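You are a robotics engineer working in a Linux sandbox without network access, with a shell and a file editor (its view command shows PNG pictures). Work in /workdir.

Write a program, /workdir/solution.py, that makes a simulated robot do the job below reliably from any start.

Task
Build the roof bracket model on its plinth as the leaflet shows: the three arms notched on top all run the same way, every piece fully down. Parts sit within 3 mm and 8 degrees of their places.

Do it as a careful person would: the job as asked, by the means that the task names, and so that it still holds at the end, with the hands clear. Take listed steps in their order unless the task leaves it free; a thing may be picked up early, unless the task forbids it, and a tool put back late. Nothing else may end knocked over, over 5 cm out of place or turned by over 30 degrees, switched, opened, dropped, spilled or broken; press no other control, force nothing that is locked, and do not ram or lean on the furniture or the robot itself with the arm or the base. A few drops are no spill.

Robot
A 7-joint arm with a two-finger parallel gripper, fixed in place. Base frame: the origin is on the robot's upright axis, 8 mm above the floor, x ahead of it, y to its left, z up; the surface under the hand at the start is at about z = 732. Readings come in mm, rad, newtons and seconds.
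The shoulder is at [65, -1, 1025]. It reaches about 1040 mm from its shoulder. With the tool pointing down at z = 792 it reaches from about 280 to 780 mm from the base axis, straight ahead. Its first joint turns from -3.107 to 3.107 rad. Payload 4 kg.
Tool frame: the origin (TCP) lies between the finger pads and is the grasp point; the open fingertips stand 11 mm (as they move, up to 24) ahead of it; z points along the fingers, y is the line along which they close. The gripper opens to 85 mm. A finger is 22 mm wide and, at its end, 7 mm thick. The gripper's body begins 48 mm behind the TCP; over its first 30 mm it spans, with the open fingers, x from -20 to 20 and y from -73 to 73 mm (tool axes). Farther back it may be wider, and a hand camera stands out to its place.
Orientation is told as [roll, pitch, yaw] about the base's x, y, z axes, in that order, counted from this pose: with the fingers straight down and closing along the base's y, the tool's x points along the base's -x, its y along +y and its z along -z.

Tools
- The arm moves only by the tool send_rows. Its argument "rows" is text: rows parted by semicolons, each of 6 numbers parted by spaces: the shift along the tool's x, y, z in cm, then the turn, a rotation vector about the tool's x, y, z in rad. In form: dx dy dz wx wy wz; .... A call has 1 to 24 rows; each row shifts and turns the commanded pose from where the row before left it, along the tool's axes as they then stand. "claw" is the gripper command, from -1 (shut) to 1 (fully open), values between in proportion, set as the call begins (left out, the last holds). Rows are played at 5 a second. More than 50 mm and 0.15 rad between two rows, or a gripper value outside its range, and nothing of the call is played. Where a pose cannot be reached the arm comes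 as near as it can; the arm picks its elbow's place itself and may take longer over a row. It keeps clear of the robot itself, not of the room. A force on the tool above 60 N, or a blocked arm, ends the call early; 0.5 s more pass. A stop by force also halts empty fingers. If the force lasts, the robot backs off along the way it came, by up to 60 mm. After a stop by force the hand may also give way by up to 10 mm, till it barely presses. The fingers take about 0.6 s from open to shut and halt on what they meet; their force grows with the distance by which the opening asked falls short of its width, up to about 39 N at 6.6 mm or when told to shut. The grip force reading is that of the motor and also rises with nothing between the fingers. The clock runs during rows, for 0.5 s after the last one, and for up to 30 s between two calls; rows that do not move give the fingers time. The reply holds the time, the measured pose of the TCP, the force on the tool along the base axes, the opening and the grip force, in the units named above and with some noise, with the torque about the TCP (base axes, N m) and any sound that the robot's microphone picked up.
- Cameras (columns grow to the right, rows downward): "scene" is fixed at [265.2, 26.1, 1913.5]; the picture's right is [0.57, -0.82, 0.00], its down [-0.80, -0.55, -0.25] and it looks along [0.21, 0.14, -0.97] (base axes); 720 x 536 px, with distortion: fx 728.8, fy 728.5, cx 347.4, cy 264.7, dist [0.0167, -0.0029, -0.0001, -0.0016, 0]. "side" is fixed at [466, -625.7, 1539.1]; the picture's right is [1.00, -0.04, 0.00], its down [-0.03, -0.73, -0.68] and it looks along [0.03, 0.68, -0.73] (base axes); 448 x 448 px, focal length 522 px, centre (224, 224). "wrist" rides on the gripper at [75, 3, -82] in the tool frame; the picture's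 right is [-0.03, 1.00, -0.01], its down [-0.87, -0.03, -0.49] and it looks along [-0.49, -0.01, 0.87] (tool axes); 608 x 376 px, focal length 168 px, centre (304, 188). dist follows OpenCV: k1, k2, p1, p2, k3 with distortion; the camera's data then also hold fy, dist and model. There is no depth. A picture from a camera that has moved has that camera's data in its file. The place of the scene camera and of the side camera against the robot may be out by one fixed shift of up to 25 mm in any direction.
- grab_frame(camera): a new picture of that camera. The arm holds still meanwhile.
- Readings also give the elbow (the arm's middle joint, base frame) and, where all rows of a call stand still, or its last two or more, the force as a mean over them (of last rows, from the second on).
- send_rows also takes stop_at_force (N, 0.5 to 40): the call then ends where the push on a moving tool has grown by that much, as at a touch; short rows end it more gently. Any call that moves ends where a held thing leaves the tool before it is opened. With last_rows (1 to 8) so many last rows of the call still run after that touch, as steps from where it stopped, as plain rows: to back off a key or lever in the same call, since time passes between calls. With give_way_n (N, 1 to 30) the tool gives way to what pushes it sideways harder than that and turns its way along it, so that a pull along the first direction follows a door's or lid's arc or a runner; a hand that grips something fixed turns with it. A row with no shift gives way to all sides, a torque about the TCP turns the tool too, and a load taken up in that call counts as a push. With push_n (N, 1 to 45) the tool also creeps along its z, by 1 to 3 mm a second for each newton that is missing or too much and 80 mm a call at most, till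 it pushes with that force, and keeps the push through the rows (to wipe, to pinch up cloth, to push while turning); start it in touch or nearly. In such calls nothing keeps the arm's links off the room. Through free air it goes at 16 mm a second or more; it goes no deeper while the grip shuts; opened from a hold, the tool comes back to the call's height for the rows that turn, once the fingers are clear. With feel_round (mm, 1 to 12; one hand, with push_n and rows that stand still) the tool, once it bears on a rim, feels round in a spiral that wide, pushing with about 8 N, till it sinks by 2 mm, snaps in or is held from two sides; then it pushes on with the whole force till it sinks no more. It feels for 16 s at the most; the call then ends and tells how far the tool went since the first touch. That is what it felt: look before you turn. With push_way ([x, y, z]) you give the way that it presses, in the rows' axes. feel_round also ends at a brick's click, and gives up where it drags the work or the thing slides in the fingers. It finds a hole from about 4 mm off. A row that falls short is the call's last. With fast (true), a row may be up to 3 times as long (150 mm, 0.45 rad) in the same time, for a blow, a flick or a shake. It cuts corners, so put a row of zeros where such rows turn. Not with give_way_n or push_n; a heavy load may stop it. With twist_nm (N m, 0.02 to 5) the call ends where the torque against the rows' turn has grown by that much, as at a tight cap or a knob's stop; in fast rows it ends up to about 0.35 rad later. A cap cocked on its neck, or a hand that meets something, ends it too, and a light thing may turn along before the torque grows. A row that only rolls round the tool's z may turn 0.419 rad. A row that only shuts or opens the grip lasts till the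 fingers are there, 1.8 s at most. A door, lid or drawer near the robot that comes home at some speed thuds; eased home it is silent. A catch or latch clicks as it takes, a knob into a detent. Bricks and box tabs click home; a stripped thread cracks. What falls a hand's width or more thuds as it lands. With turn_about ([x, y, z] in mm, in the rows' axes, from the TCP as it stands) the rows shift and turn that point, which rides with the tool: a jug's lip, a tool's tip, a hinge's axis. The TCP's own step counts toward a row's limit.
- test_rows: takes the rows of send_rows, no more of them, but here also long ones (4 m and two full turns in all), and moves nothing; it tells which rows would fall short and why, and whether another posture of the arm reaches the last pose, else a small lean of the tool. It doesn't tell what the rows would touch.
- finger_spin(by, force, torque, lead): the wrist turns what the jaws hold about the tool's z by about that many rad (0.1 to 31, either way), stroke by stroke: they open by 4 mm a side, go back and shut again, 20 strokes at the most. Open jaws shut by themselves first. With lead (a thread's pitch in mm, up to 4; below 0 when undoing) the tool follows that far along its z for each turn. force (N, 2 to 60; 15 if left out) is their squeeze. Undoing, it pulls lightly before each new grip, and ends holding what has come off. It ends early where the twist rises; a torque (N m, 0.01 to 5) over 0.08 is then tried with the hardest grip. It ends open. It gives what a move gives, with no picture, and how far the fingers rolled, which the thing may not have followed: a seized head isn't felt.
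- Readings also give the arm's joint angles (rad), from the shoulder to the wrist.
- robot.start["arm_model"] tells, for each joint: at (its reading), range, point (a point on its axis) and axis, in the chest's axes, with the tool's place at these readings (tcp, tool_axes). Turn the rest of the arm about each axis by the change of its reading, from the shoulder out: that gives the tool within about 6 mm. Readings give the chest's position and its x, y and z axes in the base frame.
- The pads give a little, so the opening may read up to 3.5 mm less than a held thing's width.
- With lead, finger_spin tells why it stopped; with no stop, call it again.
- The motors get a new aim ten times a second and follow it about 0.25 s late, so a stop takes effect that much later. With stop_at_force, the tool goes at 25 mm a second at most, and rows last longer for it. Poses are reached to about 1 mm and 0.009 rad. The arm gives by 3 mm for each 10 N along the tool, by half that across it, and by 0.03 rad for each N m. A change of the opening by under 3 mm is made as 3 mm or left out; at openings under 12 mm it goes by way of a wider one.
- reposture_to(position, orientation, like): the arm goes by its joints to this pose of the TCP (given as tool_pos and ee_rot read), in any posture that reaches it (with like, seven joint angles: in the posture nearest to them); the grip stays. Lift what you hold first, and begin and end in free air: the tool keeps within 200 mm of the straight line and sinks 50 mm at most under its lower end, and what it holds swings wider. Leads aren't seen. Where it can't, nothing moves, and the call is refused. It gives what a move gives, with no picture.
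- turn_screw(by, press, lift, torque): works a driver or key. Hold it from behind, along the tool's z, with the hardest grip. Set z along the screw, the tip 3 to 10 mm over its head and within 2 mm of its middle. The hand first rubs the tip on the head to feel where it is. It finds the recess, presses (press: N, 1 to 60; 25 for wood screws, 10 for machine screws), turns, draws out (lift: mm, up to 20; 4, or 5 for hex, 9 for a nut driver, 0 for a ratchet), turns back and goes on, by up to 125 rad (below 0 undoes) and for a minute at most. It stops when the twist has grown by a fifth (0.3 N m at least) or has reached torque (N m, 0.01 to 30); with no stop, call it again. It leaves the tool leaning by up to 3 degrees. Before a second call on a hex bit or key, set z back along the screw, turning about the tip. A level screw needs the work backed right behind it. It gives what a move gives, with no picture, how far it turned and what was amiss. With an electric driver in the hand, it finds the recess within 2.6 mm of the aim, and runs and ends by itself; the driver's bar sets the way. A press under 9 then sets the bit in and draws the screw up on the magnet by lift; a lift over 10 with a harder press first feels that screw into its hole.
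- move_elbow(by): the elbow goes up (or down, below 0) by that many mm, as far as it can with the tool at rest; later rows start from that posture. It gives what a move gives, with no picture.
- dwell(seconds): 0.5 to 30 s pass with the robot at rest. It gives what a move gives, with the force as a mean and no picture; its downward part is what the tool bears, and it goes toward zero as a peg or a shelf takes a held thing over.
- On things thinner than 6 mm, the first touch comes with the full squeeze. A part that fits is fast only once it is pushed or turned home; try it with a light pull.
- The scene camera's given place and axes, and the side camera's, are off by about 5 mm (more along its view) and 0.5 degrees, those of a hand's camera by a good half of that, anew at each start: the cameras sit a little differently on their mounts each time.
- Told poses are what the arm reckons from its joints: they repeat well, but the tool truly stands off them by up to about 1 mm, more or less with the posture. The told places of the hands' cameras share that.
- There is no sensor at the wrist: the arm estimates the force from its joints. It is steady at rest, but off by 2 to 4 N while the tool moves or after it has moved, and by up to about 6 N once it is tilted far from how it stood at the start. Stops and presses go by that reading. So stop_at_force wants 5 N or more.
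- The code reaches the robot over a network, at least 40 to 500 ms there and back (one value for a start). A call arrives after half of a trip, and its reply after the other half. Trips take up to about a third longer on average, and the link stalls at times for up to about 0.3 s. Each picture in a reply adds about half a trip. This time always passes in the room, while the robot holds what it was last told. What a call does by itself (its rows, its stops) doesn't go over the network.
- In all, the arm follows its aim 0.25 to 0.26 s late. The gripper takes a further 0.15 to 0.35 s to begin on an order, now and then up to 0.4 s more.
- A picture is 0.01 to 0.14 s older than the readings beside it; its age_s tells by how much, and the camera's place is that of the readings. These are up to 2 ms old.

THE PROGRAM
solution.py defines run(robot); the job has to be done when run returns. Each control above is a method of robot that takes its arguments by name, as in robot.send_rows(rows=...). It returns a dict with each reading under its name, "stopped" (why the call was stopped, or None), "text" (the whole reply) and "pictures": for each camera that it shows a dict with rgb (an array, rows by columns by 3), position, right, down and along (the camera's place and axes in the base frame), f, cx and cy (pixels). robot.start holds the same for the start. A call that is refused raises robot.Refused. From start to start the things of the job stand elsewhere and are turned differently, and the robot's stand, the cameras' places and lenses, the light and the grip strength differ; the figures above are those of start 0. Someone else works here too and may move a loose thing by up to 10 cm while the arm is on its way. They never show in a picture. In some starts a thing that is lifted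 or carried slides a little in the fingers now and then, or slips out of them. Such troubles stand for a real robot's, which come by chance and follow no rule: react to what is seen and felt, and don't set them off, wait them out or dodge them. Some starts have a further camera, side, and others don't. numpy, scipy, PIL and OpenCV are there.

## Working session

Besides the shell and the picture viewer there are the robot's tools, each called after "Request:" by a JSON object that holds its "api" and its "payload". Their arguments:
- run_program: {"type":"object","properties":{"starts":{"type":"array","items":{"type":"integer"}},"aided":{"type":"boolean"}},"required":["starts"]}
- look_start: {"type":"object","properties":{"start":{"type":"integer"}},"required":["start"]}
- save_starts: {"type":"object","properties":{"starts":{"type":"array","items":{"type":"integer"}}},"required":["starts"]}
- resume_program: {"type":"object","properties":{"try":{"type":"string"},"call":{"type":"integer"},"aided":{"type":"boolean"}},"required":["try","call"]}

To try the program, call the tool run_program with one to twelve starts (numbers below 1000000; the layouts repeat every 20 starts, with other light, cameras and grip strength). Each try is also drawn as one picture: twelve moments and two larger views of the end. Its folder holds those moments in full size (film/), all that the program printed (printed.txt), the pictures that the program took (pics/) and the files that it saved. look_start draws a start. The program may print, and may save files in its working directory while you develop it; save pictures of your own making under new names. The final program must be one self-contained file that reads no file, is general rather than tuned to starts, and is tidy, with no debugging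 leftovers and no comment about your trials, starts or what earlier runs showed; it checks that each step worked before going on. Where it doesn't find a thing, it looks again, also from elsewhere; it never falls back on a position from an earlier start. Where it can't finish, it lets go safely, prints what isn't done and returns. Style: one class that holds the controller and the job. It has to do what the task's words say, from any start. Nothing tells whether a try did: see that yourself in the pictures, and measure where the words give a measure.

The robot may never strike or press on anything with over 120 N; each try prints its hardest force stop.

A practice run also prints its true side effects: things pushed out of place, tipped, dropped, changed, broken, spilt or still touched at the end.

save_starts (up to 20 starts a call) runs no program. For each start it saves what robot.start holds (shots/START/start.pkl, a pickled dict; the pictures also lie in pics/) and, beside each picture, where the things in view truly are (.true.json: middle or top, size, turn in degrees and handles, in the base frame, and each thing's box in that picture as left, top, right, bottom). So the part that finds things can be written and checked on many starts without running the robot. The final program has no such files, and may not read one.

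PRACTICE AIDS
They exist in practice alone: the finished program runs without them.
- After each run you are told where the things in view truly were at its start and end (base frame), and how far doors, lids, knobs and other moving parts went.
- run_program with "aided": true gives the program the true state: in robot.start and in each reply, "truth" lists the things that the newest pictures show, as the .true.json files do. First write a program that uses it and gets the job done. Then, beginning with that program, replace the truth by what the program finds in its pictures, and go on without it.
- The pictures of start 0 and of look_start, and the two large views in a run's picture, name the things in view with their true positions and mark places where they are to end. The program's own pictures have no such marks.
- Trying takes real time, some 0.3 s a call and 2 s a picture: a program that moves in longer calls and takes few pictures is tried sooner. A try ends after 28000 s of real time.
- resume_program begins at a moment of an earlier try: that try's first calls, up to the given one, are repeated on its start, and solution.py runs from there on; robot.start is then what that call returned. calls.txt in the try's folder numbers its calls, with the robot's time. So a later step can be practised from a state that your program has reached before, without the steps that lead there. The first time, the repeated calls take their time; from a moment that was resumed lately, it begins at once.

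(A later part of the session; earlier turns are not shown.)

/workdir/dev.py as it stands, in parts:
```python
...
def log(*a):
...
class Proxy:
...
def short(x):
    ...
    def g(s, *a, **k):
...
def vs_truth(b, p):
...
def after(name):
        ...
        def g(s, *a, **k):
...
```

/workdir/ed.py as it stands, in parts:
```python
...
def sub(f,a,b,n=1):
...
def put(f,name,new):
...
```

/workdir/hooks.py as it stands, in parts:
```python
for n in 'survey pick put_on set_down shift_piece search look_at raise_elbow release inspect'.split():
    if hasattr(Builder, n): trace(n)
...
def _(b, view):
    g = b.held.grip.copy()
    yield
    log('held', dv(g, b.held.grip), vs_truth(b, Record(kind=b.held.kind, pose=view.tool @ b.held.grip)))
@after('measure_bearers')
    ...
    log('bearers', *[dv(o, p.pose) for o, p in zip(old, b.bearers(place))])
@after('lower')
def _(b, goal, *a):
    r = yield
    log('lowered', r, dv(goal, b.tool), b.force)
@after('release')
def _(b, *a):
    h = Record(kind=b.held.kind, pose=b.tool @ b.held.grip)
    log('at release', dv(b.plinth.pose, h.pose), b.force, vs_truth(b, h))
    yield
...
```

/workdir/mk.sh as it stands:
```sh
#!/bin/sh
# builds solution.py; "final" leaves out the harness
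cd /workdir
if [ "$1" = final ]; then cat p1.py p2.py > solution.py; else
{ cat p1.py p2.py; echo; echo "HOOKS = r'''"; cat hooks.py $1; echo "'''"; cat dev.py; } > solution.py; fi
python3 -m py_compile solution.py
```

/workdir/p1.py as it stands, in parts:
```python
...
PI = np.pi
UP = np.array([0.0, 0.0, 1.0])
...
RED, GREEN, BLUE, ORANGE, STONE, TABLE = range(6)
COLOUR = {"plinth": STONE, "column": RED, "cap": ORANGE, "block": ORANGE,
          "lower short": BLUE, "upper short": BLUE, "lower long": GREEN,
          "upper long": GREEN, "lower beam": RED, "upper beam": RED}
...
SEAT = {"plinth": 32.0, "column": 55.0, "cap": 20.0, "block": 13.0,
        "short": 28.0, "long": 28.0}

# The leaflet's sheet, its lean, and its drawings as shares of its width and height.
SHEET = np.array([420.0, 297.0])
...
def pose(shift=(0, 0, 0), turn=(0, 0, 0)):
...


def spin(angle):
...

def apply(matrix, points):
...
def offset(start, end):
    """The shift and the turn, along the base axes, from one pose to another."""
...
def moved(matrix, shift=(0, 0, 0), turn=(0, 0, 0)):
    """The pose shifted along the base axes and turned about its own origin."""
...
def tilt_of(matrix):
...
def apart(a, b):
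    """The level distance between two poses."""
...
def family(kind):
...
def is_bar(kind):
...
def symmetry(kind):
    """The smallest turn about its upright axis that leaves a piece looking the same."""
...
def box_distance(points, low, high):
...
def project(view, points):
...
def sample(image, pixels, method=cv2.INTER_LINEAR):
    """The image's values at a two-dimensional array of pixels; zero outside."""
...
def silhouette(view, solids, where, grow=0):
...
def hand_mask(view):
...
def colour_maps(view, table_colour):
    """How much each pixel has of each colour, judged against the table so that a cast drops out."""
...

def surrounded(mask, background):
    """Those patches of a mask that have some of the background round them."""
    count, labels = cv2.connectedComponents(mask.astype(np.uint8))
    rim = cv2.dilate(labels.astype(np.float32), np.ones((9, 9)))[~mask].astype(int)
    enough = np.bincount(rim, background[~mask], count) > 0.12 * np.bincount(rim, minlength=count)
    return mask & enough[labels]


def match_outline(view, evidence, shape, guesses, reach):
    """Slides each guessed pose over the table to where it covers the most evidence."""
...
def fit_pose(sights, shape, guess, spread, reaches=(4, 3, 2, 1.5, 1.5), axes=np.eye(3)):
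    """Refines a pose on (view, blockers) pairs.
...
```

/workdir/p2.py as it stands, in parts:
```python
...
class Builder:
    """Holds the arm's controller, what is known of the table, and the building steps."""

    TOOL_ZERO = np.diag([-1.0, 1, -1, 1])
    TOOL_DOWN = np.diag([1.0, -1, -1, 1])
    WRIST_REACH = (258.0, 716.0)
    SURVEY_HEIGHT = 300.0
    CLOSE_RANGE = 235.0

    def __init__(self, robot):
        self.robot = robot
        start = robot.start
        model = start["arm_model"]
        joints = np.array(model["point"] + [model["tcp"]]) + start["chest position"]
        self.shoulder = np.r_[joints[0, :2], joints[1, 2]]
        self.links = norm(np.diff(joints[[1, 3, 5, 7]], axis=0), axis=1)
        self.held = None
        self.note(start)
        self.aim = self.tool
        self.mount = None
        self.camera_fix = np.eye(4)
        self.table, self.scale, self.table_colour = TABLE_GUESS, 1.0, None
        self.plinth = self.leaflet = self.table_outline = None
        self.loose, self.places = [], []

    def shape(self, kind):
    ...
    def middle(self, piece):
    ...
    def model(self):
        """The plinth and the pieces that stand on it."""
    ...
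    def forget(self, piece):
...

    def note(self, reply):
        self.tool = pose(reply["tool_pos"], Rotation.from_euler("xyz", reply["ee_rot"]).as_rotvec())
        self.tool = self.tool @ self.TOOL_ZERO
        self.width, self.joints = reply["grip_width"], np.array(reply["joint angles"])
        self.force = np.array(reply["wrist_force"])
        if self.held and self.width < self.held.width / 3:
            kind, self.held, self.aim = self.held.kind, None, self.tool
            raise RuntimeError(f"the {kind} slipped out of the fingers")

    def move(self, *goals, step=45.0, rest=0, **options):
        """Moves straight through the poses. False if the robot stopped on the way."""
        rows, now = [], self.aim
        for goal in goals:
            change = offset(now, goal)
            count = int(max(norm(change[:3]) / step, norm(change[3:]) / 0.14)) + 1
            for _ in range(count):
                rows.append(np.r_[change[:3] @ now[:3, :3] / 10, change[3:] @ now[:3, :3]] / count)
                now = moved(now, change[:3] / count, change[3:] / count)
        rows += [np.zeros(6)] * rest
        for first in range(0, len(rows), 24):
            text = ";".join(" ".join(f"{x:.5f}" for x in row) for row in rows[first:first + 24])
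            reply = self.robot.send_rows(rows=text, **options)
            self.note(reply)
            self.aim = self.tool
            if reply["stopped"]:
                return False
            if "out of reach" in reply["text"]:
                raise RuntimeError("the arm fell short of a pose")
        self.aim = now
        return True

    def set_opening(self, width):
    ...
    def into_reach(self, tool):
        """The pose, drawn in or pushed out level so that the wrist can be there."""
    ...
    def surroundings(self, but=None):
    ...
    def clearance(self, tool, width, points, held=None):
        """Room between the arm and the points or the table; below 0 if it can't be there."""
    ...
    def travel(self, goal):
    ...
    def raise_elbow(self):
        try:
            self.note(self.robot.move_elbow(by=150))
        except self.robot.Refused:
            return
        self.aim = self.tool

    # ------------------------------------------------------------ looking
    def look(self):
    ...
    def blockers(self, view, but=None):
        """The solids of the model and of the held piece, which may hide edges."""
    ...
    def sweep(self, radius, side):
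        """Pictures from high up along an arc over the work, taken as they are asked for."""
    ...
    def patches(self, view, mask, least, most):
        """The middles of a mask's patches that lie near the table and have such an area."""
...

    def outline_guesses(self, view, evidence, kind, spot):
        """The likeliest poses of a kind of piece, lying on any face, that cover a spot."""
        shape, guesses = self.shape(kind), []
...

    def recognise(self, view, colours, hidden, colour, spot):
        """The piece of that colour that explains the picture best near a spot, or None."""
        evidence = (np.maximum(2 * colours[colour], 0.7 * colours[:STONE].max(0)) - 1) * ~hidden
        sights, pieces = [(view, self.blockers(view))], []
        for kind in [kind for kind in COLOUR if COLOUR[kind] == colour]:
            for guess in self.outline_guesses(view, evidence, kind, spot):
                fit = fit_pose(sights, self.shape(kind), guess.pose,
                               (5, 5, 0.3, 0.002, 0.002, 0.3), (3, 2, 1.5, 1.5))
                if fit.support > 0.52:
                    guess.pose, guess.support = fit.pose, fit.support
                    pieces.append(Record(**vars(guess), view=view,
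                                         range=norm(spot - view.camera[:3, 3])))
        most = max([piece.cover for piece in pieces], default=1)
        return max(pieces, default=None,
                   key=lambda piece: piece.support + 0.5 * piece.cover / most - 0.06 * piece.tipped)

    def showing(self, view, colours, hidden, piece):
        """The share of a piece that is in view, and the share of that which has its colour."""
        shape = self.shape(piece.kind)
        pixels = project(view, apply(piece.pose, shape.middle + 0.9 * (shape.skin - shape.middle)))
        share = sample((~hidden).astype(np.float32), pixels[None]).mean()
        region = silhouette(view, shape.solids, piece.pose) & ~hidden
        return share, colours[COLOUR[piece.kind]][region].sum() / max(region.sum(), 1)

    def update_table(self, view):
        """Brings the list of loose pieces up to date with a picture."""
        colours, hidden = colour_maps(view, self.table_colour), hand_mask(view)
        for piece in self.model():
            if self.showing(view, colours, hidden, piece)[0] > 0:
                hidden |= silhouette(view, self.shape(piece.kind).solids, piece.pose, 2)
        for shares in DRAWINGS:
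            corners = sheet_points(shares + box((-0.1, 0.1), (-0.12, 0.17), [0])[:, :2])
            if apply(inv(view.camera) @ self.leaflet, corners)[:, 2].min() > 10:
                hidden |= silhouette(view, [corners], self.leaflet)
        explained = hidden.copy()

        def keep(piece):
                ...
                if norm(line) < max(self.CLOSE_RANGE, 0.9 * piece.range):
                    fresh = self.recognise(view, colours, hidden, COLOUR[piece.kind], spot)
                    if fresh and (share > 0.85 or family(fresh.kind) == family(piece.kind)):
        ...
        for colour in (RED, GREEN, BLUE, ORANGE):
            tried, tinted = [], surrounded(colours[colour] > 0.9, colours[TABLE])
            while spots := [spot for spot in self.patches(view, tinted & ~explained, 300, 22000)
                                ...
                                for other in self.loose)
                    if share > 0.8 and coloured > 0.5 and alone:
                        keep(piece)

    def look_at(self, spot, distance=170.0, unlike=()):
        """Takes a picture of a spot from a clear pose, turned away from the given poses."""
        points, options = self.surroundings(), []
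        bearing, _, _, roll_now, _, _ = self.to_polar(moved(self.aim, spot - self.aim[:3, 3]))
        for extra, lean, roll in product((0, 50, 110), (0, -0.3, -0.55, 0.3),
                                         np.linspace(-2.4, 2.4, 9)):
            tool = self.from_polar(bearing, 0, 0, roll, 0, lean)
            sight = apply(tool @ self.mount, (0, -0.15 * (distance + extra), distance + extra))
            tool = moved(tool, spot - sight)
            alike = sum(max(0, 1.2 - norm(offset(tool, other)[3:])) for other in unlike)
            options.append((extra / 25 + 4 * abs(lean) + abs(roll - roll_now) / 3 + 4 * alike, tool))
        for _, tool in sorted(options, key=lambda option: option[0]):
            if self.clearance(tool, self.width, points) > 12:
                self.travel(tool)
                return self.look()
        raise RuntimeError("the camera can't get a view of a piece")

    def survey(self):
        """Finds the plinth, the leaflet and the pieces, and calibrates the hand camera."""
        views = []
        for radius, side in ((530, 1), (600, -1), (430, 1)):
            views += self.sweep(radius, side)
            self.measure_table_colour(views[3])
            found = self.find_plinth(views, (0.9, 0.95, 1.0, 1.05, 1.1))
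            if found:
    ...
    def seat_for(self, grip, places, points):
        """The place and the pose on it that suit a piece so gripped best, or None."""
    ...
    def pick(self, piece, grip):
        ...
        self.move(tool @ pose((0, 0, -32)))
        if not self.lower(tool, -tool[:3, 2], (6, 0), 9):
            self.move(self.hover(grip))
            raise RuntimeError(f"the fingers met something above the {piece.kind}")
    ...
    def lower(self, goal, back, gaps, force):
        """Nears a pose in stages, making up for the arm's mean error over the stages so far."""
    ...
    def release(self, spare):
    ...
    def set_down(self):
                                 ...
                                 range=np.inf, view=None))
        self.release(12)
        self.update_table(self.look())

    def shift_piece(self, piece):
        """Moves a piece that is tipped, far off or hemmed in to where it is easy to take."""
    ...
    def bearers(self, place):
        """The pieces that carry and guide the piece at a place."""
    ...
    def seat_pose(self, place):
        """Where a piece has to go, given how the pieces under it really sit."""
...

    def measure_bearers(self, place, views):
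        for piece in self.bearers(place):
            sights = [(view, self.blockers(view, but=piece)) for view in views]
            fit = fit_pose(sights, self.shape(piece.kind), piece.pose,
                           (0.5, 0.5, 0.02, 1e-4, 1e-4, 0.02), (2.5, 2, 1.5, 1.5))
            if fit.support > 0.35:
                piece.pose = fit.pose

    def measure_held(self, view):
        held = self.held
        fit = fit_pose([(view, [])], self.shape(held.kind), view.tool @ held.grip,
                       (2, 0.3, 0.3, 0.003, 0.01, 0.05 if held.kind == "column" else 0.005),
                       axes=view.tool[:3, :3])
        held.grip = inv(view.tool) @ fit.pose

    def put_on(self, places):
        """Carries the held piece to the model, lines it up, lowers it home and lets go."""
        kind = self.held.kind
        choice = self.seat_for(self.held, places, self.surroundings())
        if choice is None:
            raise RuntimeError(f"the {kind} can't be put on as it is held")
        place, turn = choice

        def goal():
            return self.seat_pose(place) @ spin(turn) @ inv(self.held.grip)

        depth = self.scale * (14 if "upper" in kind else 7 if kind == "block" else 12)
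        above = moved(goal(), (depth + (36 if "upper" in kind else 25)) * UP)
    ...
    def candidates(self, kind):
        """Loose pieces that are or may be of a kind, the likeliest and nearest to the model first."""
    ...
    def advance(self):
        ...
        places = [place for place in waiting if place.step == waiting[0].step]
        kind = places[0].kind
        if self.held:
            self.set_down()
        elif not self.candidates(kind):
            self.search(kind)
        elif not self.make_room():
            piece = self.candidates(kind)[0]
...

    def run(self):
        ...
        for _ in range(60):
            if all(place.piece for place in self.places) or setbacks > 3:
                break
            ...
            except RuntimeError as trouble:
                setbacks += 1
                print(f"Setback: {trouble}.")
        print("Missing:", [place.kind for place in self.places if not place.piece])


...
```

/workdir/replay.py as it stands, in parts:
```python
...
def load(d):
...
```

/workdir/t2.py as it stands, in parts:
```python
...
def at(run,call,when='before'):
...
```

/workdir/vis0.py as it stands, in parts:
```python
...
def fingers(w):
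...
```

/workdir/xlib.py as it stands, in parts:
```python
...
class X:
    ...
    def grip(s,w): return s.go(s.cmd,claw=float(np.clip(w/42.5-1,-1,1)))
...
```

```bash
cd /workdir
python3 - <<'E'
from t2 import *
d,rec=load('012')
def dv(A,B):
    o=offset(np.eye(4),inv(A)@B);return "[%.1f %.1f %.1f|%.1f %.1f %.1f]"%(*o[:3],*np.degrees(o[3:]))
k=0
for L in rec['looks']:
    if L['who'][-1]=='inspect':
        b,v,_=at('012',L['call']);S=L['after']['model'];B=L['before']['model']
        i=[i for i in range(len(B)) if not np.allclose(B[i]['pose'],S[i]['pose'])][0]
        p=[p for p in b.model() if np.allclose(p.pose,B[i]['pose'])][0];s=[(v,b.blockers(v,but=p))]
        f=fit_pose(s,b.shape(p.kind),p.pose,(1.5,1.5,.02,1e-4,1e-4,.05));g=fit_pose(s,b.shape(p.kind),p.pose,(3,3,3,.1,.1,.1))
        print(L['call'],'INSP',p.kind,round(f.support,2),round(f.seen),round(g.support,2),dv(f.pose,g.pose))
    if L['who'][-1]=='put_on':
        k+=1
        if k%2==0:continue
        b,v,_=at('012',L['call']);h=b.held;sh=b.shape(h.kind)
        f=fit_pose([(v,[])],sh,v.tool@h.grip,(2,.3,.3,.003,.01,.005),axes=v.tool[:3,:3]);g=fit_pose([(v,[])],sh,v.tool@h.grip,(5,.3,5,.003,.2,.005),axes=v.tool[:3,:3])
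        print(L['call'],'held',h.kind,round(f.support,2),round(f.seen),round(g.support,2),dv(v.tool@h.grip,f.pose),dv(f.pose,g.pose))
E
```

```text
101 held column 0.81 95 0.81 [-0.2 0.3 -0.0|0.1 -0.0 -0.0] [-0.0 -0.0 0.1|0.1 -0.0 0.0]
112 INSP column 0.92 121 0.96 [0.2 -0.3 0.8|-0.4 0.2 -0.8]
122 held cap 0.86 135 0.87 [-0.2 -1.1 -0.2|0.1 0.0 -0.0] [0.0 0.0 -0.4|-0.4 -0.0 0.0]
133 INSP cap 0.85 170 0.88 [0.6 -0.1 0.4|-0.1 -1.0 0.1]
143 held lower short 0.86 79 0.92 [0.2 -0.2 -0.1|-0.0 0.2 -0.1] [-0.6 0.0 -0.4|-0.0 0.4 0.0]
154 INSP lower short 0.83 144 0.87 [1.4 -0.0 1.8|0.1 -1.3 -0.0]
164 held upper short 0.87 65 0.88 [-0.4 -0.1 -0.0|-0.0 0.1 -0.0] [0.1 0.0 -1.7|-0.0 -1.1 0.0]
175 INSP upper short 0.82 132 0.84 [-0.8 -0.2 1.1|-0.4 0.7 -0.0]
185 held block 0.71 104 0.71 [0.1 0.1 -0.0|0.0 0.0 -0.0] [0.3 -0.0 -0.4|0.0 -0.1 -0.0]
196 INSP block 0.85 86 0.9 [0.8 -0.1 1.7|-0.3 0.4 0.3]
206 held block 0.75 102 0.76 [-0.6 -0.0 0.0|0.0 0.1 0.0] [0.0 -0.0 0.2|0.0 0.5 0.0]
231 held block 0.81 102 0.81 [-0.5 0.1 0.0|0.0 -0.1 -0.0] [0.3 0.0 -0.3|-0.0 -0.9 -0.0]
242 INSP block 0.81 86 0.85 [-1.1 0.1 2.0|0.5 1.1 -0.5]
253 held block 0.81 102 0.81 [0.1 -0.1 0.0|-0.0 0.1 -0.0] [-0.1 0.0 0.0|-0.0 0.6 -0.0]
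264 INSP block 0.83 85 0.85 [0.6 -0.1 1.5|-0.2 0.2 0.0]
277 held block 0.82 102 0.83 [0.7 -0.1 -0.0|0.0 0.1 0.0] [-0.4 0.0 -0.3|0.0 1.1 0.0]
288 INSP block 0.83 85 0.87 [0.6 0.2 1.7|0.5 0.4 0.2]
298 held lower long 0.83 112 0.88 [-1.0 -0.1 -0.1|-0.0 0.3 -0.0] [0.1 0.0 -1.2|0.0 -0.5 -0.0]
309 INSP lower long 0.89 169 0.9 [0.1 -0.1 0.9|-0.2 0.2 -0.0]
319 held upper long 0.89 130 0.9 [-0.3 -0.2 -0.1|0.0 0.1 -0.0] [0.3 0.0 -0.8|0.0 -0.7 -0.0]
330 INSP upper long 0.87 219 0.87 [0.1 -0.8 0.4|-1.7 0.3 -0.0]
340 held block 0.77 104 0.77 [0.3 -0.2 -0.0|-0.0 0.1 -0.0] [-0.4 0.0 -0.4|0.0 0.8 0.0]
351 INSP block 0.84 86 0.87 [0.9 0.0 2.0|0.2 -0.7 -0.1]
361 held block 0.86 102 0.85 [-0.2 0.0 0.0|-0.0 -0.1 0.0] [0.1 0.0 -0.0|-0.0 -0.4 0.0]
372 INSP block 0.26 85 0.28 [-0.9 -0.0 1.4|-0.0 0.3 -0.7]
401 held block 0.8 101 0.8 [-0.8 0.1 0.1|0.0 -0.1 -0.0] [-0.4 -0.0 0.6|0.0 -0.1 -0.0]
426 held block 0.8 102 0.8 [-0.2 0.1 0.0|0.0 -0.1 -0.0] [-0.1 -0.0 0.2|0.0 -0.4 -0.0]
451 held block 0.81 102 0.82 [-0.4 0.2 0.1|-0.0 -0.2 -0.0] [-0.2 -0.0 0.5|0.0 -0.7 0.0]
462 INSP block 0.78 85 0.82 [0.9 -0.0 1.8|0.2 -0.8 -0.5]
475 held block 0.82 104 0.81 [1.0 -0.1 -0.0|0.0 0.1 0.1] [-0.2 0.0 -0.2|0.0 0.9 0.0]
486 INSP block 0.79 85 0.83 [0.6 -0.2 1.6|-0.5 0.3 0.2]
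513 held lower beam 0.9 136 0.9 [-0.1 -0.1 -0.0|0.0 0.0 -0.3] [0.0 -0.0 -0.0|0.0 -0.0 0.0]
524 INSP lower beam 0.8 197 0.8 [-0.1 2.1 1.0|5.0 0.3 0.0]
534 held upper beam 0.85 122 0.85 [-0.1 -0.1 -0.0|0.0 0.0 -0.1] [0.3 0.0 -1.2|-0.0 -0.6 -0.0]
545 INSP upper beam 0.81 184 0.82 [0.0 -0.2 0.9|-0.5 0.4 0.0]
```

```bash
cd /workdir && cat >> p1.py <<'E'


def search_pose(sights, evidence, shape, guess, spread, axes=np.eye(3)):
    """Finds a piece that may be anywhere within spread of a guess, turned in any way.

    Scattered poses climb towards the evidence of the views; their edges then decide.
    """
    random, spread = np.random.default_rng(0), np.array(spread, float)
    centre = guess @ pose(shape.middle)
    points = 0.96 * (random.choice(shape.edges[:, 0], 120) - shape.middle)

    def rate(states, blur):
        turns = Rotation.from_rotvec(states[:, 3:] @ axes.T).as_matrix() @ centre[:3, :3]
        clouds = points @ turns.transpose(0, 2, 1) + centre[:3, 3] + states[:, None, :3] @ axes.T
        return sum(sample(cv2.GaussianBlur(image, (0, 0), blur), project(view, clouds)).mean(1)
                   for (view, _), image in zip(sights, evidence))

    states = random.uniform(-1, 1, (12000, 6)) * spread
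    states = states[np.argsort(-rate(states, 5))[:48]]
    stride = np.minimum(spread / 2, (12, 12, 12, 0.3, 0.3, 0.3))
    for size in 0.85 ** np.arange(16):
        trials = states + size * stride * random.normal(size=(40, *states.shape))
        trials[0] = states
        best = rate(trials.reshape(-1, 6), 0.7 + 3 * size).reshape(40, -1).argmax(0)
        states = trials[best, np.arange(len(states))]
    starts = [moved(centre, axes @ state[:3], axes @ state[3:]) @ pose(-shape.middle)
              for state in states]
    fits = [fit_pose(sights, shape, start, stride, (4, 3, 2), axes) for start in starts]
    fits = [fit_pose(sights, shape, fit.pose, stride, axes=axes)
            for fit in sorted(fits, key=lambda fit: -fit.score)[:8]]
    return max(fits, key=lambda fit: fit.score)
E
python3 - <<'E'
from ed import *
f='p2.py'
sub(f,"        self.aim = self.tool\n        self.mount = None\n","        self.aim, self.lags = self.tool, []\n        self.mount = None\n")
sub(f,"        self.loose, self.places = [], []\n","        self.loose, self.places, self.hints = [], [], []\n")
put(f,'note','''
    def note(self, reply):
        self.tool = pose(reply["tool_pos"], Rotation.from_euler("xyz", reply["ee_rot"]).as_rotvec())
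        self.tool = self.aim = self.tool @ self.TOOL_ZERO
        self.width, self.joints = reply["grip_width"], np.array(reply["joint angles"])
        self.force = np.array(reply["wrist_force"])
        if self.held and self.width < self.held.width / 3:
            kind, self.held = self.held.kind, None
            self.hints.append(np.r_[self.tool[:2, 3], self.table])
            raise RuntimeError(f"the {kind} slipped out of the fingers")
''')
sub(f,'''            self.note(reply)
            self.aim = self.tool
''','''            self.note(reply)
''')
sub(f,'''        rows += [np.zeros(6)] * rest
''','''        rows += [np.zeros(6)] * rest
        lags, self.lags = self.lags if step <= 6 else [], []
''')
sub(f,'''        self.aim = now
        return True
''','''        self.aim, self.lags = now, lags + [offset(self.tool, now)]
        return True

    def creep(self, goal, force=7):
        """Moves gently to a pose, making up for the arm's mean error in its last short moves."""
        lag = np.sum(self.lags + [np.zeros(6)], axis=0) / (len(self.lags) + 0.25)
        goal = moved(goal, np.clip(lag[:3], -4, 4), lag[5] * UP)
        step = np.clip(norm(offset(self.aim, goal)[:3]) / 5, 1, 6)
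        return self.move(goal, step=step, stop_at_force=force)

    def settle(self, goal):
        """Comes down to a pose, again and again till the joints' friction leaves it right."""
        for tolerance in (0.3, 0.3, 0.35, 0.4, 0.5):
            if not self.creep(goal):
                return False
            if apart(self.tool, goal) < tolerance:
                return True
            self.creep(moved(goal, 2.5 * UP))
        return self.creep(goal)
''')
sub(f,'''        except self.robot.Refused:
            return
        self.aim = self.tool
''','''        except self.robot.Refused:
            pass
''')
put(f,'outline_guesses','')
put(f,'recognise','''
    def recognise(self, view, colours, hidden, colour, spot):
        """The upright piece of that colour that explains the picture near a spot, or None."""
        evidence = (np.maximum(2 * colours[colour], 0.7 * colours[:STONE].max(0)) - 1) * ~hidden
        sights, pieces = [(view, self.blockers(view))], []
        for kind in [kind for kind in COLOUR if COLOUR[kind] == colour]:
            shape = self.shape(kind)
            count = int(symmetry(kind) / min(0.27, 8 / shape.radius)) + 1
            guesses = [pose(spot, symmetry(kind) * i / count * UP) for i in range(count)]
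            matches = match_outline(view, evidence, shape, guesses, 10 + shape.radius / 2)
            for match in sorted(matches, key=lambda match: -match.cover)[:3 if is_bar(kind) else 12]:
                near = box_distance(apply(inv(match.pose), [spot]), shape.low, shape.high) < 25
                if near and match.fill > 0.2:
                    fit = fit_pose(sights, shape, match.pose, (5, 5, 0.3, 0.002, 0.002, 0.3),
                                   (3, 2, 1.5, 1.5))
                    if fit.support > 0.55:
                        pieces.append(Record(**vars(fit), kind=kind, cover=match.cover, view=view,
                                             range=norm(spot - view.camera[:3, 3])))
        most = max([piece.cover for piece in pieces], default=1)
        return max(pieces, key=lambda piece: piece.support + piece.cover / most / 2, default=None)

    def upright(self, piece):
        return tilt_of(piece.pose) < 0.1 and piece.pose[2, 3] < self.table + 4

    def measure_again(self, view, colours, hidden, piece):
        """A loose piece as a closer picture shows it, or None."""
        if self.upright(piece):
            spot = np.r_[piece.pose[:2, 3], self.table]
            return self.recognise(view, colours, hidden, COLOUR[piece.kind], spot)
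        fit = fit_pose([(view, self.blockers(view))], self.shape(piece.kind), piece.pose,
                       (2, 2, 0.3, 0.01, 0.01, 0.05))
        if fit.support > 0.5:
            return Record(**vars(fit), kind=piece.kind, view=view, range=piece.range)
        return None
''')
sub(f,"fresh = self.recognise(view, colours, hidden, COLOUR[piece.kind], spot)","fresh = self.measure_again(view, colours, hidden, piece)")
sub(f,'''        for piece in self.model():
            if self.showing(''','''        for piece in self.model()[1:]:
            if self.showing(''')
sub(f,'''                    if share > 0.8 and coloured > 0.5 and alone:
                        keep(piece)
''','''                    if share > 0.8 and coloured > 0.5 and alone:
                        keep(piece)
            clear = surrounded(tinted & ~explained, colours[STONE:].max(0) * ~hidden, 0.5)
            self.hints += self.patches(view, clear, 450, 12000)

    def evidence_for(self, view, kind, but=None):
        """How well each pixel agrees with a piece of a kind being there, from -1 to 1."""
        colours, hand = colour_maps(view, self.table_colour), hand_mask(view)
        evidence = (2 * colours[COLOUR[kind]] - 1) * ~hand
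        for piece in self.model()[1:] + self.loose:
            if piece is not but and self.showing(view, colours, hand, piece)[0] > 0:
                region = silhouette(view, self.shape(piece.kind).solids, piece.pose, 1)
                top = 0.1 if COLOUR[piece.kind] == COLOUR[kind] else 1
                evidence[region] = np.clip(evidence[region], -0.3, top)
        return evidence

    def find_fallen(self, kind, spot, views):
        """A piece that lies in any way near a spot, also on other things, or None."""
        shape = self.shape(kind)
        fit = search_pose([(view, self.blockers(view)) for view in views],
                          [self.evidence_for(view, kind) for view in views], shape,
                          pose(spot - shape.middle), (70, 70, 35, PI, PI, PI))
        piece = Record(**vars(fit), kind=kind, view=None, range=0)
        alone = all(norm(self.middle(piece) - self.middle(other)) > 12
                    for other in self.loose + self.model() if other.kind == kind)
        return piece if fit.support > 0.55 and fit.seen > 40 and alone else None
''')
put('p1.py','surrounded','''
def surrounded(mask, background, share):
    """Those patches of a mask that have such a share of background round them."""
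    count, labels = cv2.connectedComponents(mask.astype(np.uint8))
    rim = cv2.dilate(labels.astype(np.float32), np.ones((9, 9)))[~mask].astype(int)
    enough = np.bincount(rim, background[~mask], count) > share * np.bincount(rim, minlength=count)
    return mask & enough[labels]
''')
sub(f,"surrounded(colours[colour] > 0.9, colours[TABLE])","surrounded(colours[colour] > 0.9, colours[STONE:].max(0), 0.12)")
sub(f,"        if not self.lower(tool, -tool[:3, 2], (6, 0), 9):\n","        if not (self.creep(tool @ pose((0, 0, -8)), 9) and self.creep(tool, 9)):\n")
put(f,'lower','')
put(f,'measure_bearers','''
    def measure_bearers(self, place, views):
        for piece in self.bearers(place):
            sights = [(view, self.blockers(view, but=piece)) for view in views]
            fit = fit_pose(sights, self.shape(piece.kind), piece.pose,
                           (1, 1, 0.3 if piece.kind == "block" else 1, 1e-4, 1e-4, 0.03),
                           (3, 2, 1.5, 1.5))
            if fit.support > 0.45:
                piece.pose = fit.pose
            elif fit.seen > 40:
                raise RuntimeError(f"the {piece.kind} is not where it was")
''')
put(f,'measure_held','''
    def measure_held(self, view):
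        """Measures how the piece sits in the fingers. False if it has slid since last seen."""
        held, sights, axes = self.held, [(view, [])], view.tool[:3, :3]
        shape, before = self.shape(held.kind), view.tool @ held.grip
        twist = 0.05 if held.kind == "column" else 0.005
        fit = fit_pose(sights, shape, before, (2, 0.5, 0.5, 0.003, 0.01, twist), axes=axes)
        free = fit_pose(sights, shape, before, (5, 0.5, 5, 0.003, 0.2, twist),
                        (6, 4, 3, 2, 1.5, 1.5), axes)
        if max(fit.support, free.support) < 0.66:
            free = search_pose(sights, [self.evidence_for(view, held.kind)], shape, before,
                               (20, 0.6, 20, 0.006, 0.5, 2 * twist), axes)
        if free.support > fit.support + 0.07:
            fit = free
        if fit.support < 0.5:
            raise RuntimeError(f"the {held.kind} sits askew in the fingers")
        held.grip = inv(view.tool) @ fit.pose
        return norm(apply(before, shape.corners) - apply(fit.pose, shape.corners), axis=1).max() < 2
''')
put(f,'put_on','''
    def line_up(self, places):
        """Brings the held piece to just above a place. Gives the place and the piece's turn."""
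        kind = self.held.kind
        for _ in range(4):
            points = self.surroundings()
            choice = self.seat_for(self.held, places, points)
            if choice is None:
                break
            place, turn = choice
            high = self.depth(kind) + (36 if "upper" in kind else 25)
            above = self.tool_over(place, turn, high)
            shifts = [(-10, 32, 0), (-10, -32, 0)] if is_bar(kind) else [(-35, 0, 0), (0, 45, 0)]
            asides = [moved(above, above[:3, :3] @ shift * (1, 1, 0)) for shift in shifts]
            self.travel(next((tool for tool in asides
                              if self.clearance(tool, self.width, points, self.held) > 6), above))
            views = [self.look()]
            if not self.measure_held(views[0]):
                continue
            self.measure_bearers(place, views)
            self.move(self.tool_over(place, turn, high), step=12)
            if all(self.creep(self.tool_over(place, turn, self.depth(kind) + gap))
                   for gap in (14, 6)):
                views.append(self.look())
                if self.measure_held(views[1]):
                    self.measure_bearers(place, views)
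                    return choice
            self.move(moved(self.aim, 25 * UP), step=10)
        raise RuntimeError(f"the {kind} can't be lined up as it is held")

    def depth(self, kind):
        """How far a piece sinks from where it first meets the model."""
        return self.scale * (28 if "upper" in kind else SINK[family(kind)])

    def tool_over(self, place, turn, height, pull=0.15):
        """The tool pose with the piece so high over its seat, pulled towards the leaflet's place."""
        seat = self.seat_pose(place)
        astray = offset(seat, self.plinth.pose @ place.pose)
        seat = moved(seat, np.clip(astray[:3], -pull, pull) + height * UP,
                     np.clip(astray[5], -pull / 60, pull / 60) * UP)
        return seat @ spin(turn) @ inv(self.held.grip)

    def put_on(self, places):
        """Lines the held piece up, lowers it home, lets go and checks how it sits.

        A block is let go halfway down its peg, since a push on an arm's end tips the model.
        """
        kind, depth = self.held.kind, self.depth(self.held.kind)
        for _ in range(2):
            place, turn = self.line_up(places)
            home = self.tool_over(place, turn, 0)
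            going = self.creep(self.tool_over(place, turn, depth + 3.5))
            going = going and self.settle(self.tool_over(place, turn, depth + 0.8))
            if kind == "block":
                if going and self.creep(self.tool_over(place, turn, depth / 2 + 0.4), 5):
                    break
            else:
                entry = self.scale * SINK[family(kind)] - 4
                if going and self.creep(self.tool_over(place, turn, entry), 6, 1.2):
                    self.creep(self.tool_over(place, turn, -4, pull=1.2), 6, 1)
                if self.tool[2, 3] < home[2, 3] + 2.5:
                    break
            self.move(moved(self.aim, (depth + 10) * UP), step=4)
        else:
            raise RuntimeError(f"the {kind} does not go down")
        home = moved(self.tool, (home[2, 3] - self.tool[2, 3]) * UP)
        grip, place.piece = self.held, Record(kind=kind, pose=self.seat_pose(place))
        self.release(9)
        self.inspect(place)
        if kind == "block":
            self.square_block(place, turn, grip)

    def square_block(self, place, turn, grip):
        """Turns a block that fell askew on its peg along its arm, by closing the fingers on it."""
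        for _ in range(3):
            seat = self.seat_pose(place)
            astray = offset(seat, place.piece.pose)
            if abs(astray[5]) < 0.03:
                break
            tool = moved(seat, np.r_[astray[:2] / 2, 2]) @ spin(turn) @ inv(grip.grip)
            self.travel(moved(tool, 30 * UP))
            if self.creep(moved(tool, 6 * UP)) and self.settle(tool):
                self.set_opening(grip.width - 1)
            self.let_go(grip.width + 9)
            self.inspect(place)
''')
sub(f,"        home = moved(self.tool, (home[2, 3] - self.tool[2, 3]) * UP)\n","")
sub(f,"def creep(self, goal, force=7):","def creep(self, goal, force=7, longest_step=6):")
sub(f,"/ 5, 1, 6)","/ 5, 1, longest_step)")
put(f,'release','''
    def let_go(self, opening):
        """Opens the fingers and draws the hand back."""
        self.held = None
        self.set_opening(opening)
        self.move(self.into_reach(self.aim @ pose((0, 0, -25))), step=10)
        self.move(self.into_reach(moved(self.aim, 35 * UP)))
''')
sub(f,"self.release(9)","self.let_go(grip.width + 9)");sub(f,"self.release(12)","self.let_go(self.held.width + 12)")
put(f,'inspect','''
    def is_seated(self, place, views):
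        """Whether the pictures show a piece fully down in its place; None if they hardly show it."""
        piece, shape = place.piece, self.shape(place.kind)
        sights = [(view, self.blockers(view, but=piece)) for view in views]
        fits = [fit_pose(sights, shape, piece.pose @ spin(turn), (1.5, 1.5, 0.4, 1e-4, 1e-4, 0.06))
                for turn in ((0, -0.2, 0.2) if place.kind == "block" else (0,))]
        level = max(fits, key=lambda fit: fit.score)
        if level.seen < 40:
            return None
        free = fit_pose(sights, shape, level.pose, (3, 3, 3, 0.1, 0.1, 0.1))
        fit = free if free.support > level.support + 0.1 else level
        corners = apply(inv(self.plinth.pose @ place.pose) @ fit.pose, shape.corners) - shape.corners
        if fit.support < 0.55 or corners[:, 2].max() > 3.5 or norm(corners.mean(0)[:2]) > 4:
            return False
        piece.pose = level.pose
        return True

    def inspect(self, place):
        """Checks a piece just put on; one that sits wrong counts as loose again."""
        views = [self.look()]
        if self.is_seated(place, views):
            return
        spot = self.middle(place.piece)
        views += self.look_round(spot, 2)
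        if not self.is_seated(place, views):
            place.piece = None
            self.hints.append(spot)
            raise RuntimeError(f"the {place.kind} does not sit in its place")

    def check_model(self):
        """Looks the model over and strikes off the pieces that have left their places."""
        top = max(self.middle(piece)[2] for piece in self.model())
        views = self.look_round(np.r_[self.plinth.pose[:2, 3], top], 3, 210)
        for place in self.places:
            if place.piece and self.is_seated(place, views) is False:
                self.hints.append(self.middle(place.piece))
                place.piece = None
        for view in views:
            self.update_table(view)
''')
sub(f,'''    def survey(self):''','''    def look_round(self, spot, count, distance=170.0):
        views = []
        for _ in range(count):
            views.append(self.look_at(spot, distance, [view.tool for view in views]))
        return views

    def survey(self):''')
sub('p1.py','''        "short": 28.0, "long": 28.0}
''','''        "short": 28.0, "long": 28.0}
SINK = {"column": 10.0, "cap": 10.0, "block": 7.0, "short": 12.0, "long": 9.0, "beam": 9.0}
''')
put(f,'search','''
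    def unseen(self):
        """The kinds of which fewer pieces are known than the model still needs."""
        needed = [place.kind for place in self.places if not place.piece]
        known = [family(piece.kind) for piece in self.loose]
        return [kind for kind in dict.fromkeys(needed)
                if known.count(family(kind)) < [family(each) for each in needed].count(family(kind))]

    def follow_hints(self):
        """Looks closely where a piece fell or something unexplained showed, the latest first."""
        visited = []
        while self.hints and self.unseen() and len(visited) < 5:
            spot = self.hints.pop()
            if all(norm(spot - other) > 30 for other in visited):
                visited.append(spot)
                spot = np.r_[spot[:2], max(spot[2], self.table + 20)]
                views = self.look_round(spot, 3, 190)
                for view in views:
                    self.update_table(view)
                found = [self.find_fallen(kind, spot, views) for kind in self.unseen()]
                if any(found):
                    self.loose.append(max(filter(None, found), key=lambda piece: piece.score))

    def search(self):
        """Looks for the pieces that are not accounted for, in the end all over the table."""
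        self.follow_hints()
        for radius, side in self.SWEEPS:
            if self.unseen():
                for view in self.sweep(radius, side):
                    self.update_table(view)
                    if not self.unseen():
                        break
                self.follow_hints()
        if self.unseen():
            raise RuntimeError(f"a {self.unseen()[0]} can't be found")
        self.hints = []
''')
sub(f,"for radius, side in ((530, 1), (600, -1), (430, 1)):","for radius, side in self.SWEEPS:")
sub(f,"    CLOSE_RANGE = 235.0\n","    SWEEPS = ((530, 1), (600, -1), (430, 1))\n    CLOSE_RANGE = 235.0\n")
sub(f,'''        elif not self.candidates(kind):
            self.search(kind)
''','''        elif self.shaken:
            self.check_model()
            self.shaken = False
        elif self.unseen() or self.hints and self.search():
            self.search()
        elif strays := [piece for piece in self.loose if not self.upright(piece)]:
            self.shift_piece(max(strays, key=lambda piece: self.middle(piece)[2]))
        elif not self.candidates(kind):
            for piece in [piece for piece in self.loose if family(piece.kind) == family(kind)]:
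                self.forget(piece)
''')
sub(f,"elif self.unseen() or self.hints and self.search():","elif self.unseen():")
sub(f,"""can't be found")
        self.hints = []
""","""can't be found")
""")
sub(f,"""        kind = places[0].kind
        if self.held:""","""        kind = places[0].kind
        if not self.unseen():
            self.hints = []
        if self.held:""")
sub(f,"        self.loose, self.places, self.hints = [], [], []\n","        self.loose, self.places, self.hints = [], [], []\n        self.shaken = False\n")
sub(f,"                setbacks += 1\n","                setbacks, self.shaken = setbacks + 1, True\n")
sub(f,"setbacks > 3","setbacks > 5")
h='hooks.py'
sub(h,"raise_elbow release inspect","check_model line_up")
sub(h,'''    g = b.held.grip.copy()
    yield
    log('held', dv''','''    g = b.held.grip.copy()
    r = yield
    log('held' if r else 'SLID', dv''')
sub(h,"@after('lower')","@after('settle')");sub(h,"log('lowered', r, dv(goal, b.tool), b.force)","log('settled', r, len(b.lags), dv(goal, b.tool))")
sub(h,'''@after('release')
def _(b, *a):
    h = Record(kind=b.held.kind, pose=b.tool @ b.held.grip)
    log(''','''@after('let_go')
def _(b, *a):
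    h = b.held and Record(kind=b.held.kind, pose=b.tool @ b.held.grip)
    if not h: log('SQUARED')
    else: log(''')
open(h,'a').write('''@after('find_fallen')
def _(b, kind, spot, views):
    r = yield
    log('fallen', kind, spot, r and (short(r), round(r.support, 2), vs_truth(b, r)))
''')
E
./mk.sh
```

```text
(no output)
```

Request:
{"api": "run_program", "payload": {"starts": [1,2,3,4], "aided": true}}

```text
start 1: the program ran to its end; ended at 3 s after 2 calls; force stops 0; side effects: none; picture: runs/015_start1/film.png
truly, at the start (base frame, mm): stone plinth middle [579.0, -137.0, 768.0], turned 104.0 degrees; model column middle [448.0, -195.0, 780.0], turned 158.0 degrees; large cap block middle [326.0, 244.0, 763.0], turned 68.0 degrees; lower short arm middle [489.0, 249.0, 765.0], turned -49.0 degrees; upper short arm middle [625.0, 83.0, 765.0], turned -125.0 degrees; small bearing block middle [443.0, -65.0, 758.0], turned -140.0 degrees; small bearing block middle [333.0, -280.0, 758.0], turned -118.0 degrees; small bearing block middle [470.0, 136.0, 758.0], turned 39.0 degrees; small bearing block middle [610.0, 208.0, 758.0], turned -12.0 degrees; lower long arm middle [387.0, -558.0, 765.0], turned 112.0 degrees; upper long arm middle [602.0, -258.0, 765.0], turned -180.0 degrees; small bearing block middle [599.0, -344.0, 758.0], turned 52.0 degrees; small bearing block middle [469.0, -347.0, 758.0], turned 155.0 degrees; small bearing block middle [573.0, -530.0, 758.0], turned -8.0 degrees; small bearing block middle [637.0, -386.0, 758.0], turned -5.0 degrees; lower roof beam middle [494.0, 400.0, 761.0], turned -165.0 degrees
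truly, at the end (base frame, mm): stone plinth middle [579.0, -137.0, 768.0], turned 104.0 degrees; model column middle [448.0, -195.0, 780.0], turned 158.0 degrees; large cap block middle [326.0, 244.0, 763.0], turned 68.0 degrees; lower short arm middle [489.0, 249.0, 765.0], turned -49.0 degrees; upper short arm middle [625.0, 83.0, 765.0], turned -125.0 degrees; small bearing block middle [443.0, -65.0, 758.0], turned -140.0 degrees; small bearing block middle [333.0, -280.0, 758.0], turned -118.0 degrees; small bearing block middle [470.0, 136.0, 758.0], turned 39.0 degrees; small bearing block middle [610.0, 208.0, 758.0], turned -12.0 degrees; lower long arm middle [387.0, -558.0, 765.0], turned 112.0 degrees; upper long arm middle [602.0, -258.0, 765.0], turned -180.0 degrees; small bearing block middle [599.0, -344.0, 758.0], turned 52.0 degrees; small bearing block middle [469.0, -347.0, 758.0], turned 155.0 degrees; small bearing block middle [573.0, -530.0, 758.0], turned -8.0 degrees; small bearing block middle [637.0, -386.0, 758.0], turned -5.0 degrees; lower roof beam middle [494.0, 400.0, 761.0], turned -165.0 degrees
p
    self.travel(self.from_polar(bearing, radius, height, side * PI / 2))
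    ~~~~~~~~~~~^^^^^^^^^^^^^^^^^^^^^^^^^^^^^^^^^^^^^^^^^^^^^^^^^^^^^^^^^
  File "solution.py", line 669, in travel
    raise RuntimeError("there is no clear way for the hand")
RuntimeError: there is no clear way for the hand

start 2: the program ran to its end; ended at 3 s after 2 calls; force stops 0; side effects: none; picture: runs/015_start2/film.png
truly, at the start (base frame, mm): stone plinth middle [474.0, 36.0, 757.0], turned 118.0 degrees; model column middle [373.0, 340.0, 769.0], turned -98.0 degrees; large cap block middle [706.0, 97.0, 752.0], turned -49.0 degrees; lower short arm middle [620.0, 273.0, 753.0], turned -165.0 degrees; upper short arm middle [530.0, -448.0, 753.0], turned 95.0 degrees; small bearing block middle [286.0, 353.0, 747.0], turned -104.0 degrees; small bearing block middle [328.0, 255.0, 747.0], turned -177.0 degrees; small bearing block middle [514.0, 459.0, 747.0], turned 32.0 degrees; small bearing block middle [637.0, 426.0, 747.0], turned 167.0 degrees; lower long arm middle [453.0, 530.0, 753.0], turned -169.0 degrees; upper long arm middle [491.0, 299.0, 753.0], turned 15.0 degrees; small bearing block middle [706.0, -385.0, 747.0], turned 146.0 degrees; small bearing block middle [485.0, -120.0, 747.0], turned -115.0 degrees; small bearing block middle [701.0, -23.0, 747.0], turned 150.0 degrees; small bearing block middle [754.0, -432.0, 747.0], turned 153.0 degrees; lower roof beam middle [598.0, -362.0, 750.0], turned -96.0 degrees
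truly, at the end (base frame, mm): stone plinth middle [474.0, 36.0, 757.0], turned 118.0 degrees; model column middle [373.0, 340.0, 769.0], turned -98.0 degrees; large cap block middle [706.0, 97.0, 752.0], turned -49.0 degrees; lower short arm middle [620.0, 273.0, 753.0], turned -165.0 degrees; upper short arm middle [530.0, -448.0, 753.0], turned 95.0 degrees; small bearing block middle [286.0, 353.0, 747.0], turned -104.0 degrees; small bearing block middle [328.0, 255.0, 747.0], turned -177.0 degrees; small bearing block middle [514.0, 459.0, 747.0], turned 32.0 degrees; small bearing block middle [637.0, 426.0, 747.0], turned 167.0 degrees; lower long arm middle [453.0, 530.0, 753.0], turned -169.0 degrees; upper long arm middle [491.0, 299.0, 753.0], turned 15.0 degrees; small bearing block middle [706.0, -385.0, 747.0], turned 146.0 degrees; small bearing block middle [485.0, -120.0, 747.0], turned -115.0 degrees; small bearing block middle [701.0, -23.0, 747.0], turned 150.0 degrees; small bearing block middle [754.0, -432.0, 747.0], turned 153.0 degrees; lower roof beam middle [598.0, -362.0, 750.0], turned -96.0 degrees
p
    self.travel(self.from_polar(bearing, radius, height, side * PI / 2))
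    ~~~~~~~~~~~^^^^^^^^^^^^^^^^^^^^^^^^^^^^^^^^^^^^^^^^^^^^^^^^^^^^^^^^^
  File "solution.py", line 669, in travel
    raise RuntimeError("there is no clear way for the hand")
RuntimeError: there is no clear way for the hand

start 3: the program ran to its end; ended at 904 s after 521 calls; force stops 0; side effects: none; picture: runs/015_start3/film.png
truly, at the start (base frame, mm): stone plinth middle [541.0, 26.0, 772.0], turned -165.0 degrees; model column middle [526.0, 170.0, 784.0], turned 37.0 degrees; large cap block middle [691.0, 15.0, 766.0], turned -131.0 degrees; lower short arm middle [681.0, 197.0, 768.0], turned -85.0 degrees; upper short arm middle [661.0, -133.0, 768.0], turned 168.0 degrees; small bearing block middle [344.0, 329.0, 761.0], turned -125.0 degrees; small bearing block middle [325.0, 463.0, 761.0], turned 1.0 degrees; small bearing block middle [586.0, 198.0, 761.0], turned 36.0 degrees; small bearing block middle [421.0, 231.0, 761.0], turned -39.0 degrees; lower long arm middle [545.0, 376.0, 768.0], turned -97.0 degrees; upper long arm middle [637.0, -414.0, 768.0], turned -59.0 degrees; small bearing block middle [581.0, -167.0, 761.0], turned -114.0 degrees; small bearing block middle [662.0, -238.0, 761.0], turned -98.0 degrees; small bearing block middle [540.0, -238.0, 761.0], turned 153.0 degrees; small bearing block middle [400.0, -239.0, 761.0], turned -11.0 degrees; lower roof beam middle [367.0, 0.0, 764.0], turned 101.0 degrees
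truly, at the end (base frame, mm): stone plinth middle [541.0, 26.0, 772.0], turned -165.0 degrees; model column middle [542.0, 26.0, 819.0], turned 15.0 degrees; large cap block middle [542.0, 26.0, 860.0], turned -75.0 degrees; lower short arm middle [542.0, 27.0, 883.0], turned -165.0 degrees; upper short arm middle [542.0, 27.0, 883.0], turned 105.0 degrees; small bearing block middle [562.0, -57.0, 950.0], turned 105.0 degrees; small bearing block middle [519.0, 110.0, 950.0], turned -75.0 degrees; small bearing block middle [591.0, 40.0, 906.0], turned 15.0 degrees; small bearing block middle [554.0, -23.0, 906.0], turned -75.0 degrees; lower long arm middle [541.0, 26.0, 927.0], turned -165.0 degrees; upper long arm middle [541.0, 26.0, 927.0], turned -75.0 degrees; small bearing block middle [492.0, 13.0, 906.0], turned -165.0 degrees; small bearing block middle [624.0, 47.0, 950.0], turned 15.0 degrees; small bearing block middle [528.0, 77.0, 906.0], turned 105.0 degrees; small bearing block middle [458.0, 4.0, 950.0], turned 15.0 degrees; lower roof beam middle [367.0, 0.0, 764.0], turned 101.0 degrees
Setback: the cap does not go down.
Setback: the fingers did not close on the lower short.
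Setback: there is no clear way for the hand.
Setback: the hand can't get at the lower short.
Setback: the hand can't get at the lower short.
Setback: the hand can't get at the lower short.
Missing: ['lower short', 'lower beam', 'upper beam']

start 4: the program ran to its end; ended at 948 s after 449 calls; force stops 0; side effects: none; picture: runs/015_start4/film.png
truly, at the start (base frame, mm): stone plinth middle [419.0, 259.0, 758.0], turned -61.0 degrees; model column middle [200.0, 459.0, 769.0], turned 125.0 degrees; large cap block middle [191.0, 625.0, 754.0], turned 98.0 degrees; lower short arm middle [262.0, 302.0, 755.0], turned 37.0 degrees; upper short arm middle [311.0, 139.0, 755.0], turned 94.0 degrees; small bearing block middle [89.0, 413.0, 749.0], turned 126.0 degrees; small bearing block middle [356.0, 540.0, 749.0], turned -61.0 degrees; small bearing block middle [150.0, 325.0, 749.0], turned -86.0 degrees; small bearing block middle [460.0, 3.0, 749.0], turned 127.0 degrees; lower long arm middle [504.0, 102.0, 755.0], turned 151.0 degrees; upper long arm middle [630.0, -300.0, 755.0], turned -59.0 degrees; small bearing block middle [627.0, 174.0, 749.0], turned 121.0 degrees; small bearing block middle [652.0, 34.0, 749.0], turned 116.0 degrees; small bearing block middle [566.0, 194.0, 749.0], turned 174.0 degrees; small bearing block middle [704.0, -41.0, 749.0], turned -66.0 degrees; lower roof beam middle [317.0, 456.0, 752.0], turned -56.0 degrees
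truly, at the end (base frame, mm): stone plinth middle [419.0, 259.0, 758.0], turned -61.0 degrees; model column middle [420.0, 259.0, 800.0], turned 119.0 degrees; large cap block middle [420.0, 259.0, 836.0], turned 30.0 degrees; lower short arm middle [421.0, 259.0, 856.0], turned 30.0 degrees; upper short arm middle [377.0, 157.0, 748.0], turned 116.0 degrees; small bearing block middle [89.0, 413.0, 749.0], turned 126.0 degrees; small bearing block middle [356.0, 540.0, 749.0], turned -61.0 degrees; small bearing block middle [150.0, 325.0, 749.0], turned -86.0 degrees; small bearing block middle [460.0, 3.0, 749.0], turned 127.0 degrees; lower long arm middle [504.0, 102.0, 755.0], turned 151.0 degrees; upper long arm middle [630.0, -300.0, 755.0], turned -59.0 degrees; small bearing block middle [627.0, 174.0, 749.0], turned 121.0 degrees; small bearing block middle [652.0, 34.0, 749.0], turned 116.0 degrees; small bearing block middle [566.0, 194.0, 749.0], turned 174.0 degrees; small bearing block middle [704.0, -41.0, 749.0], turned -66.0 degrees; lower roof beam middle [317.0, 456.0, 752.0], turned -56.0 degrees
Setback: the upper short slipped out of the fingers.
Missing: ['upper short', 'block', 'block', 'block', 'block', 'lower long', 'upper long', 'block', 'block', 'block', 'block', 'lower beam', 'upper beam']
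```

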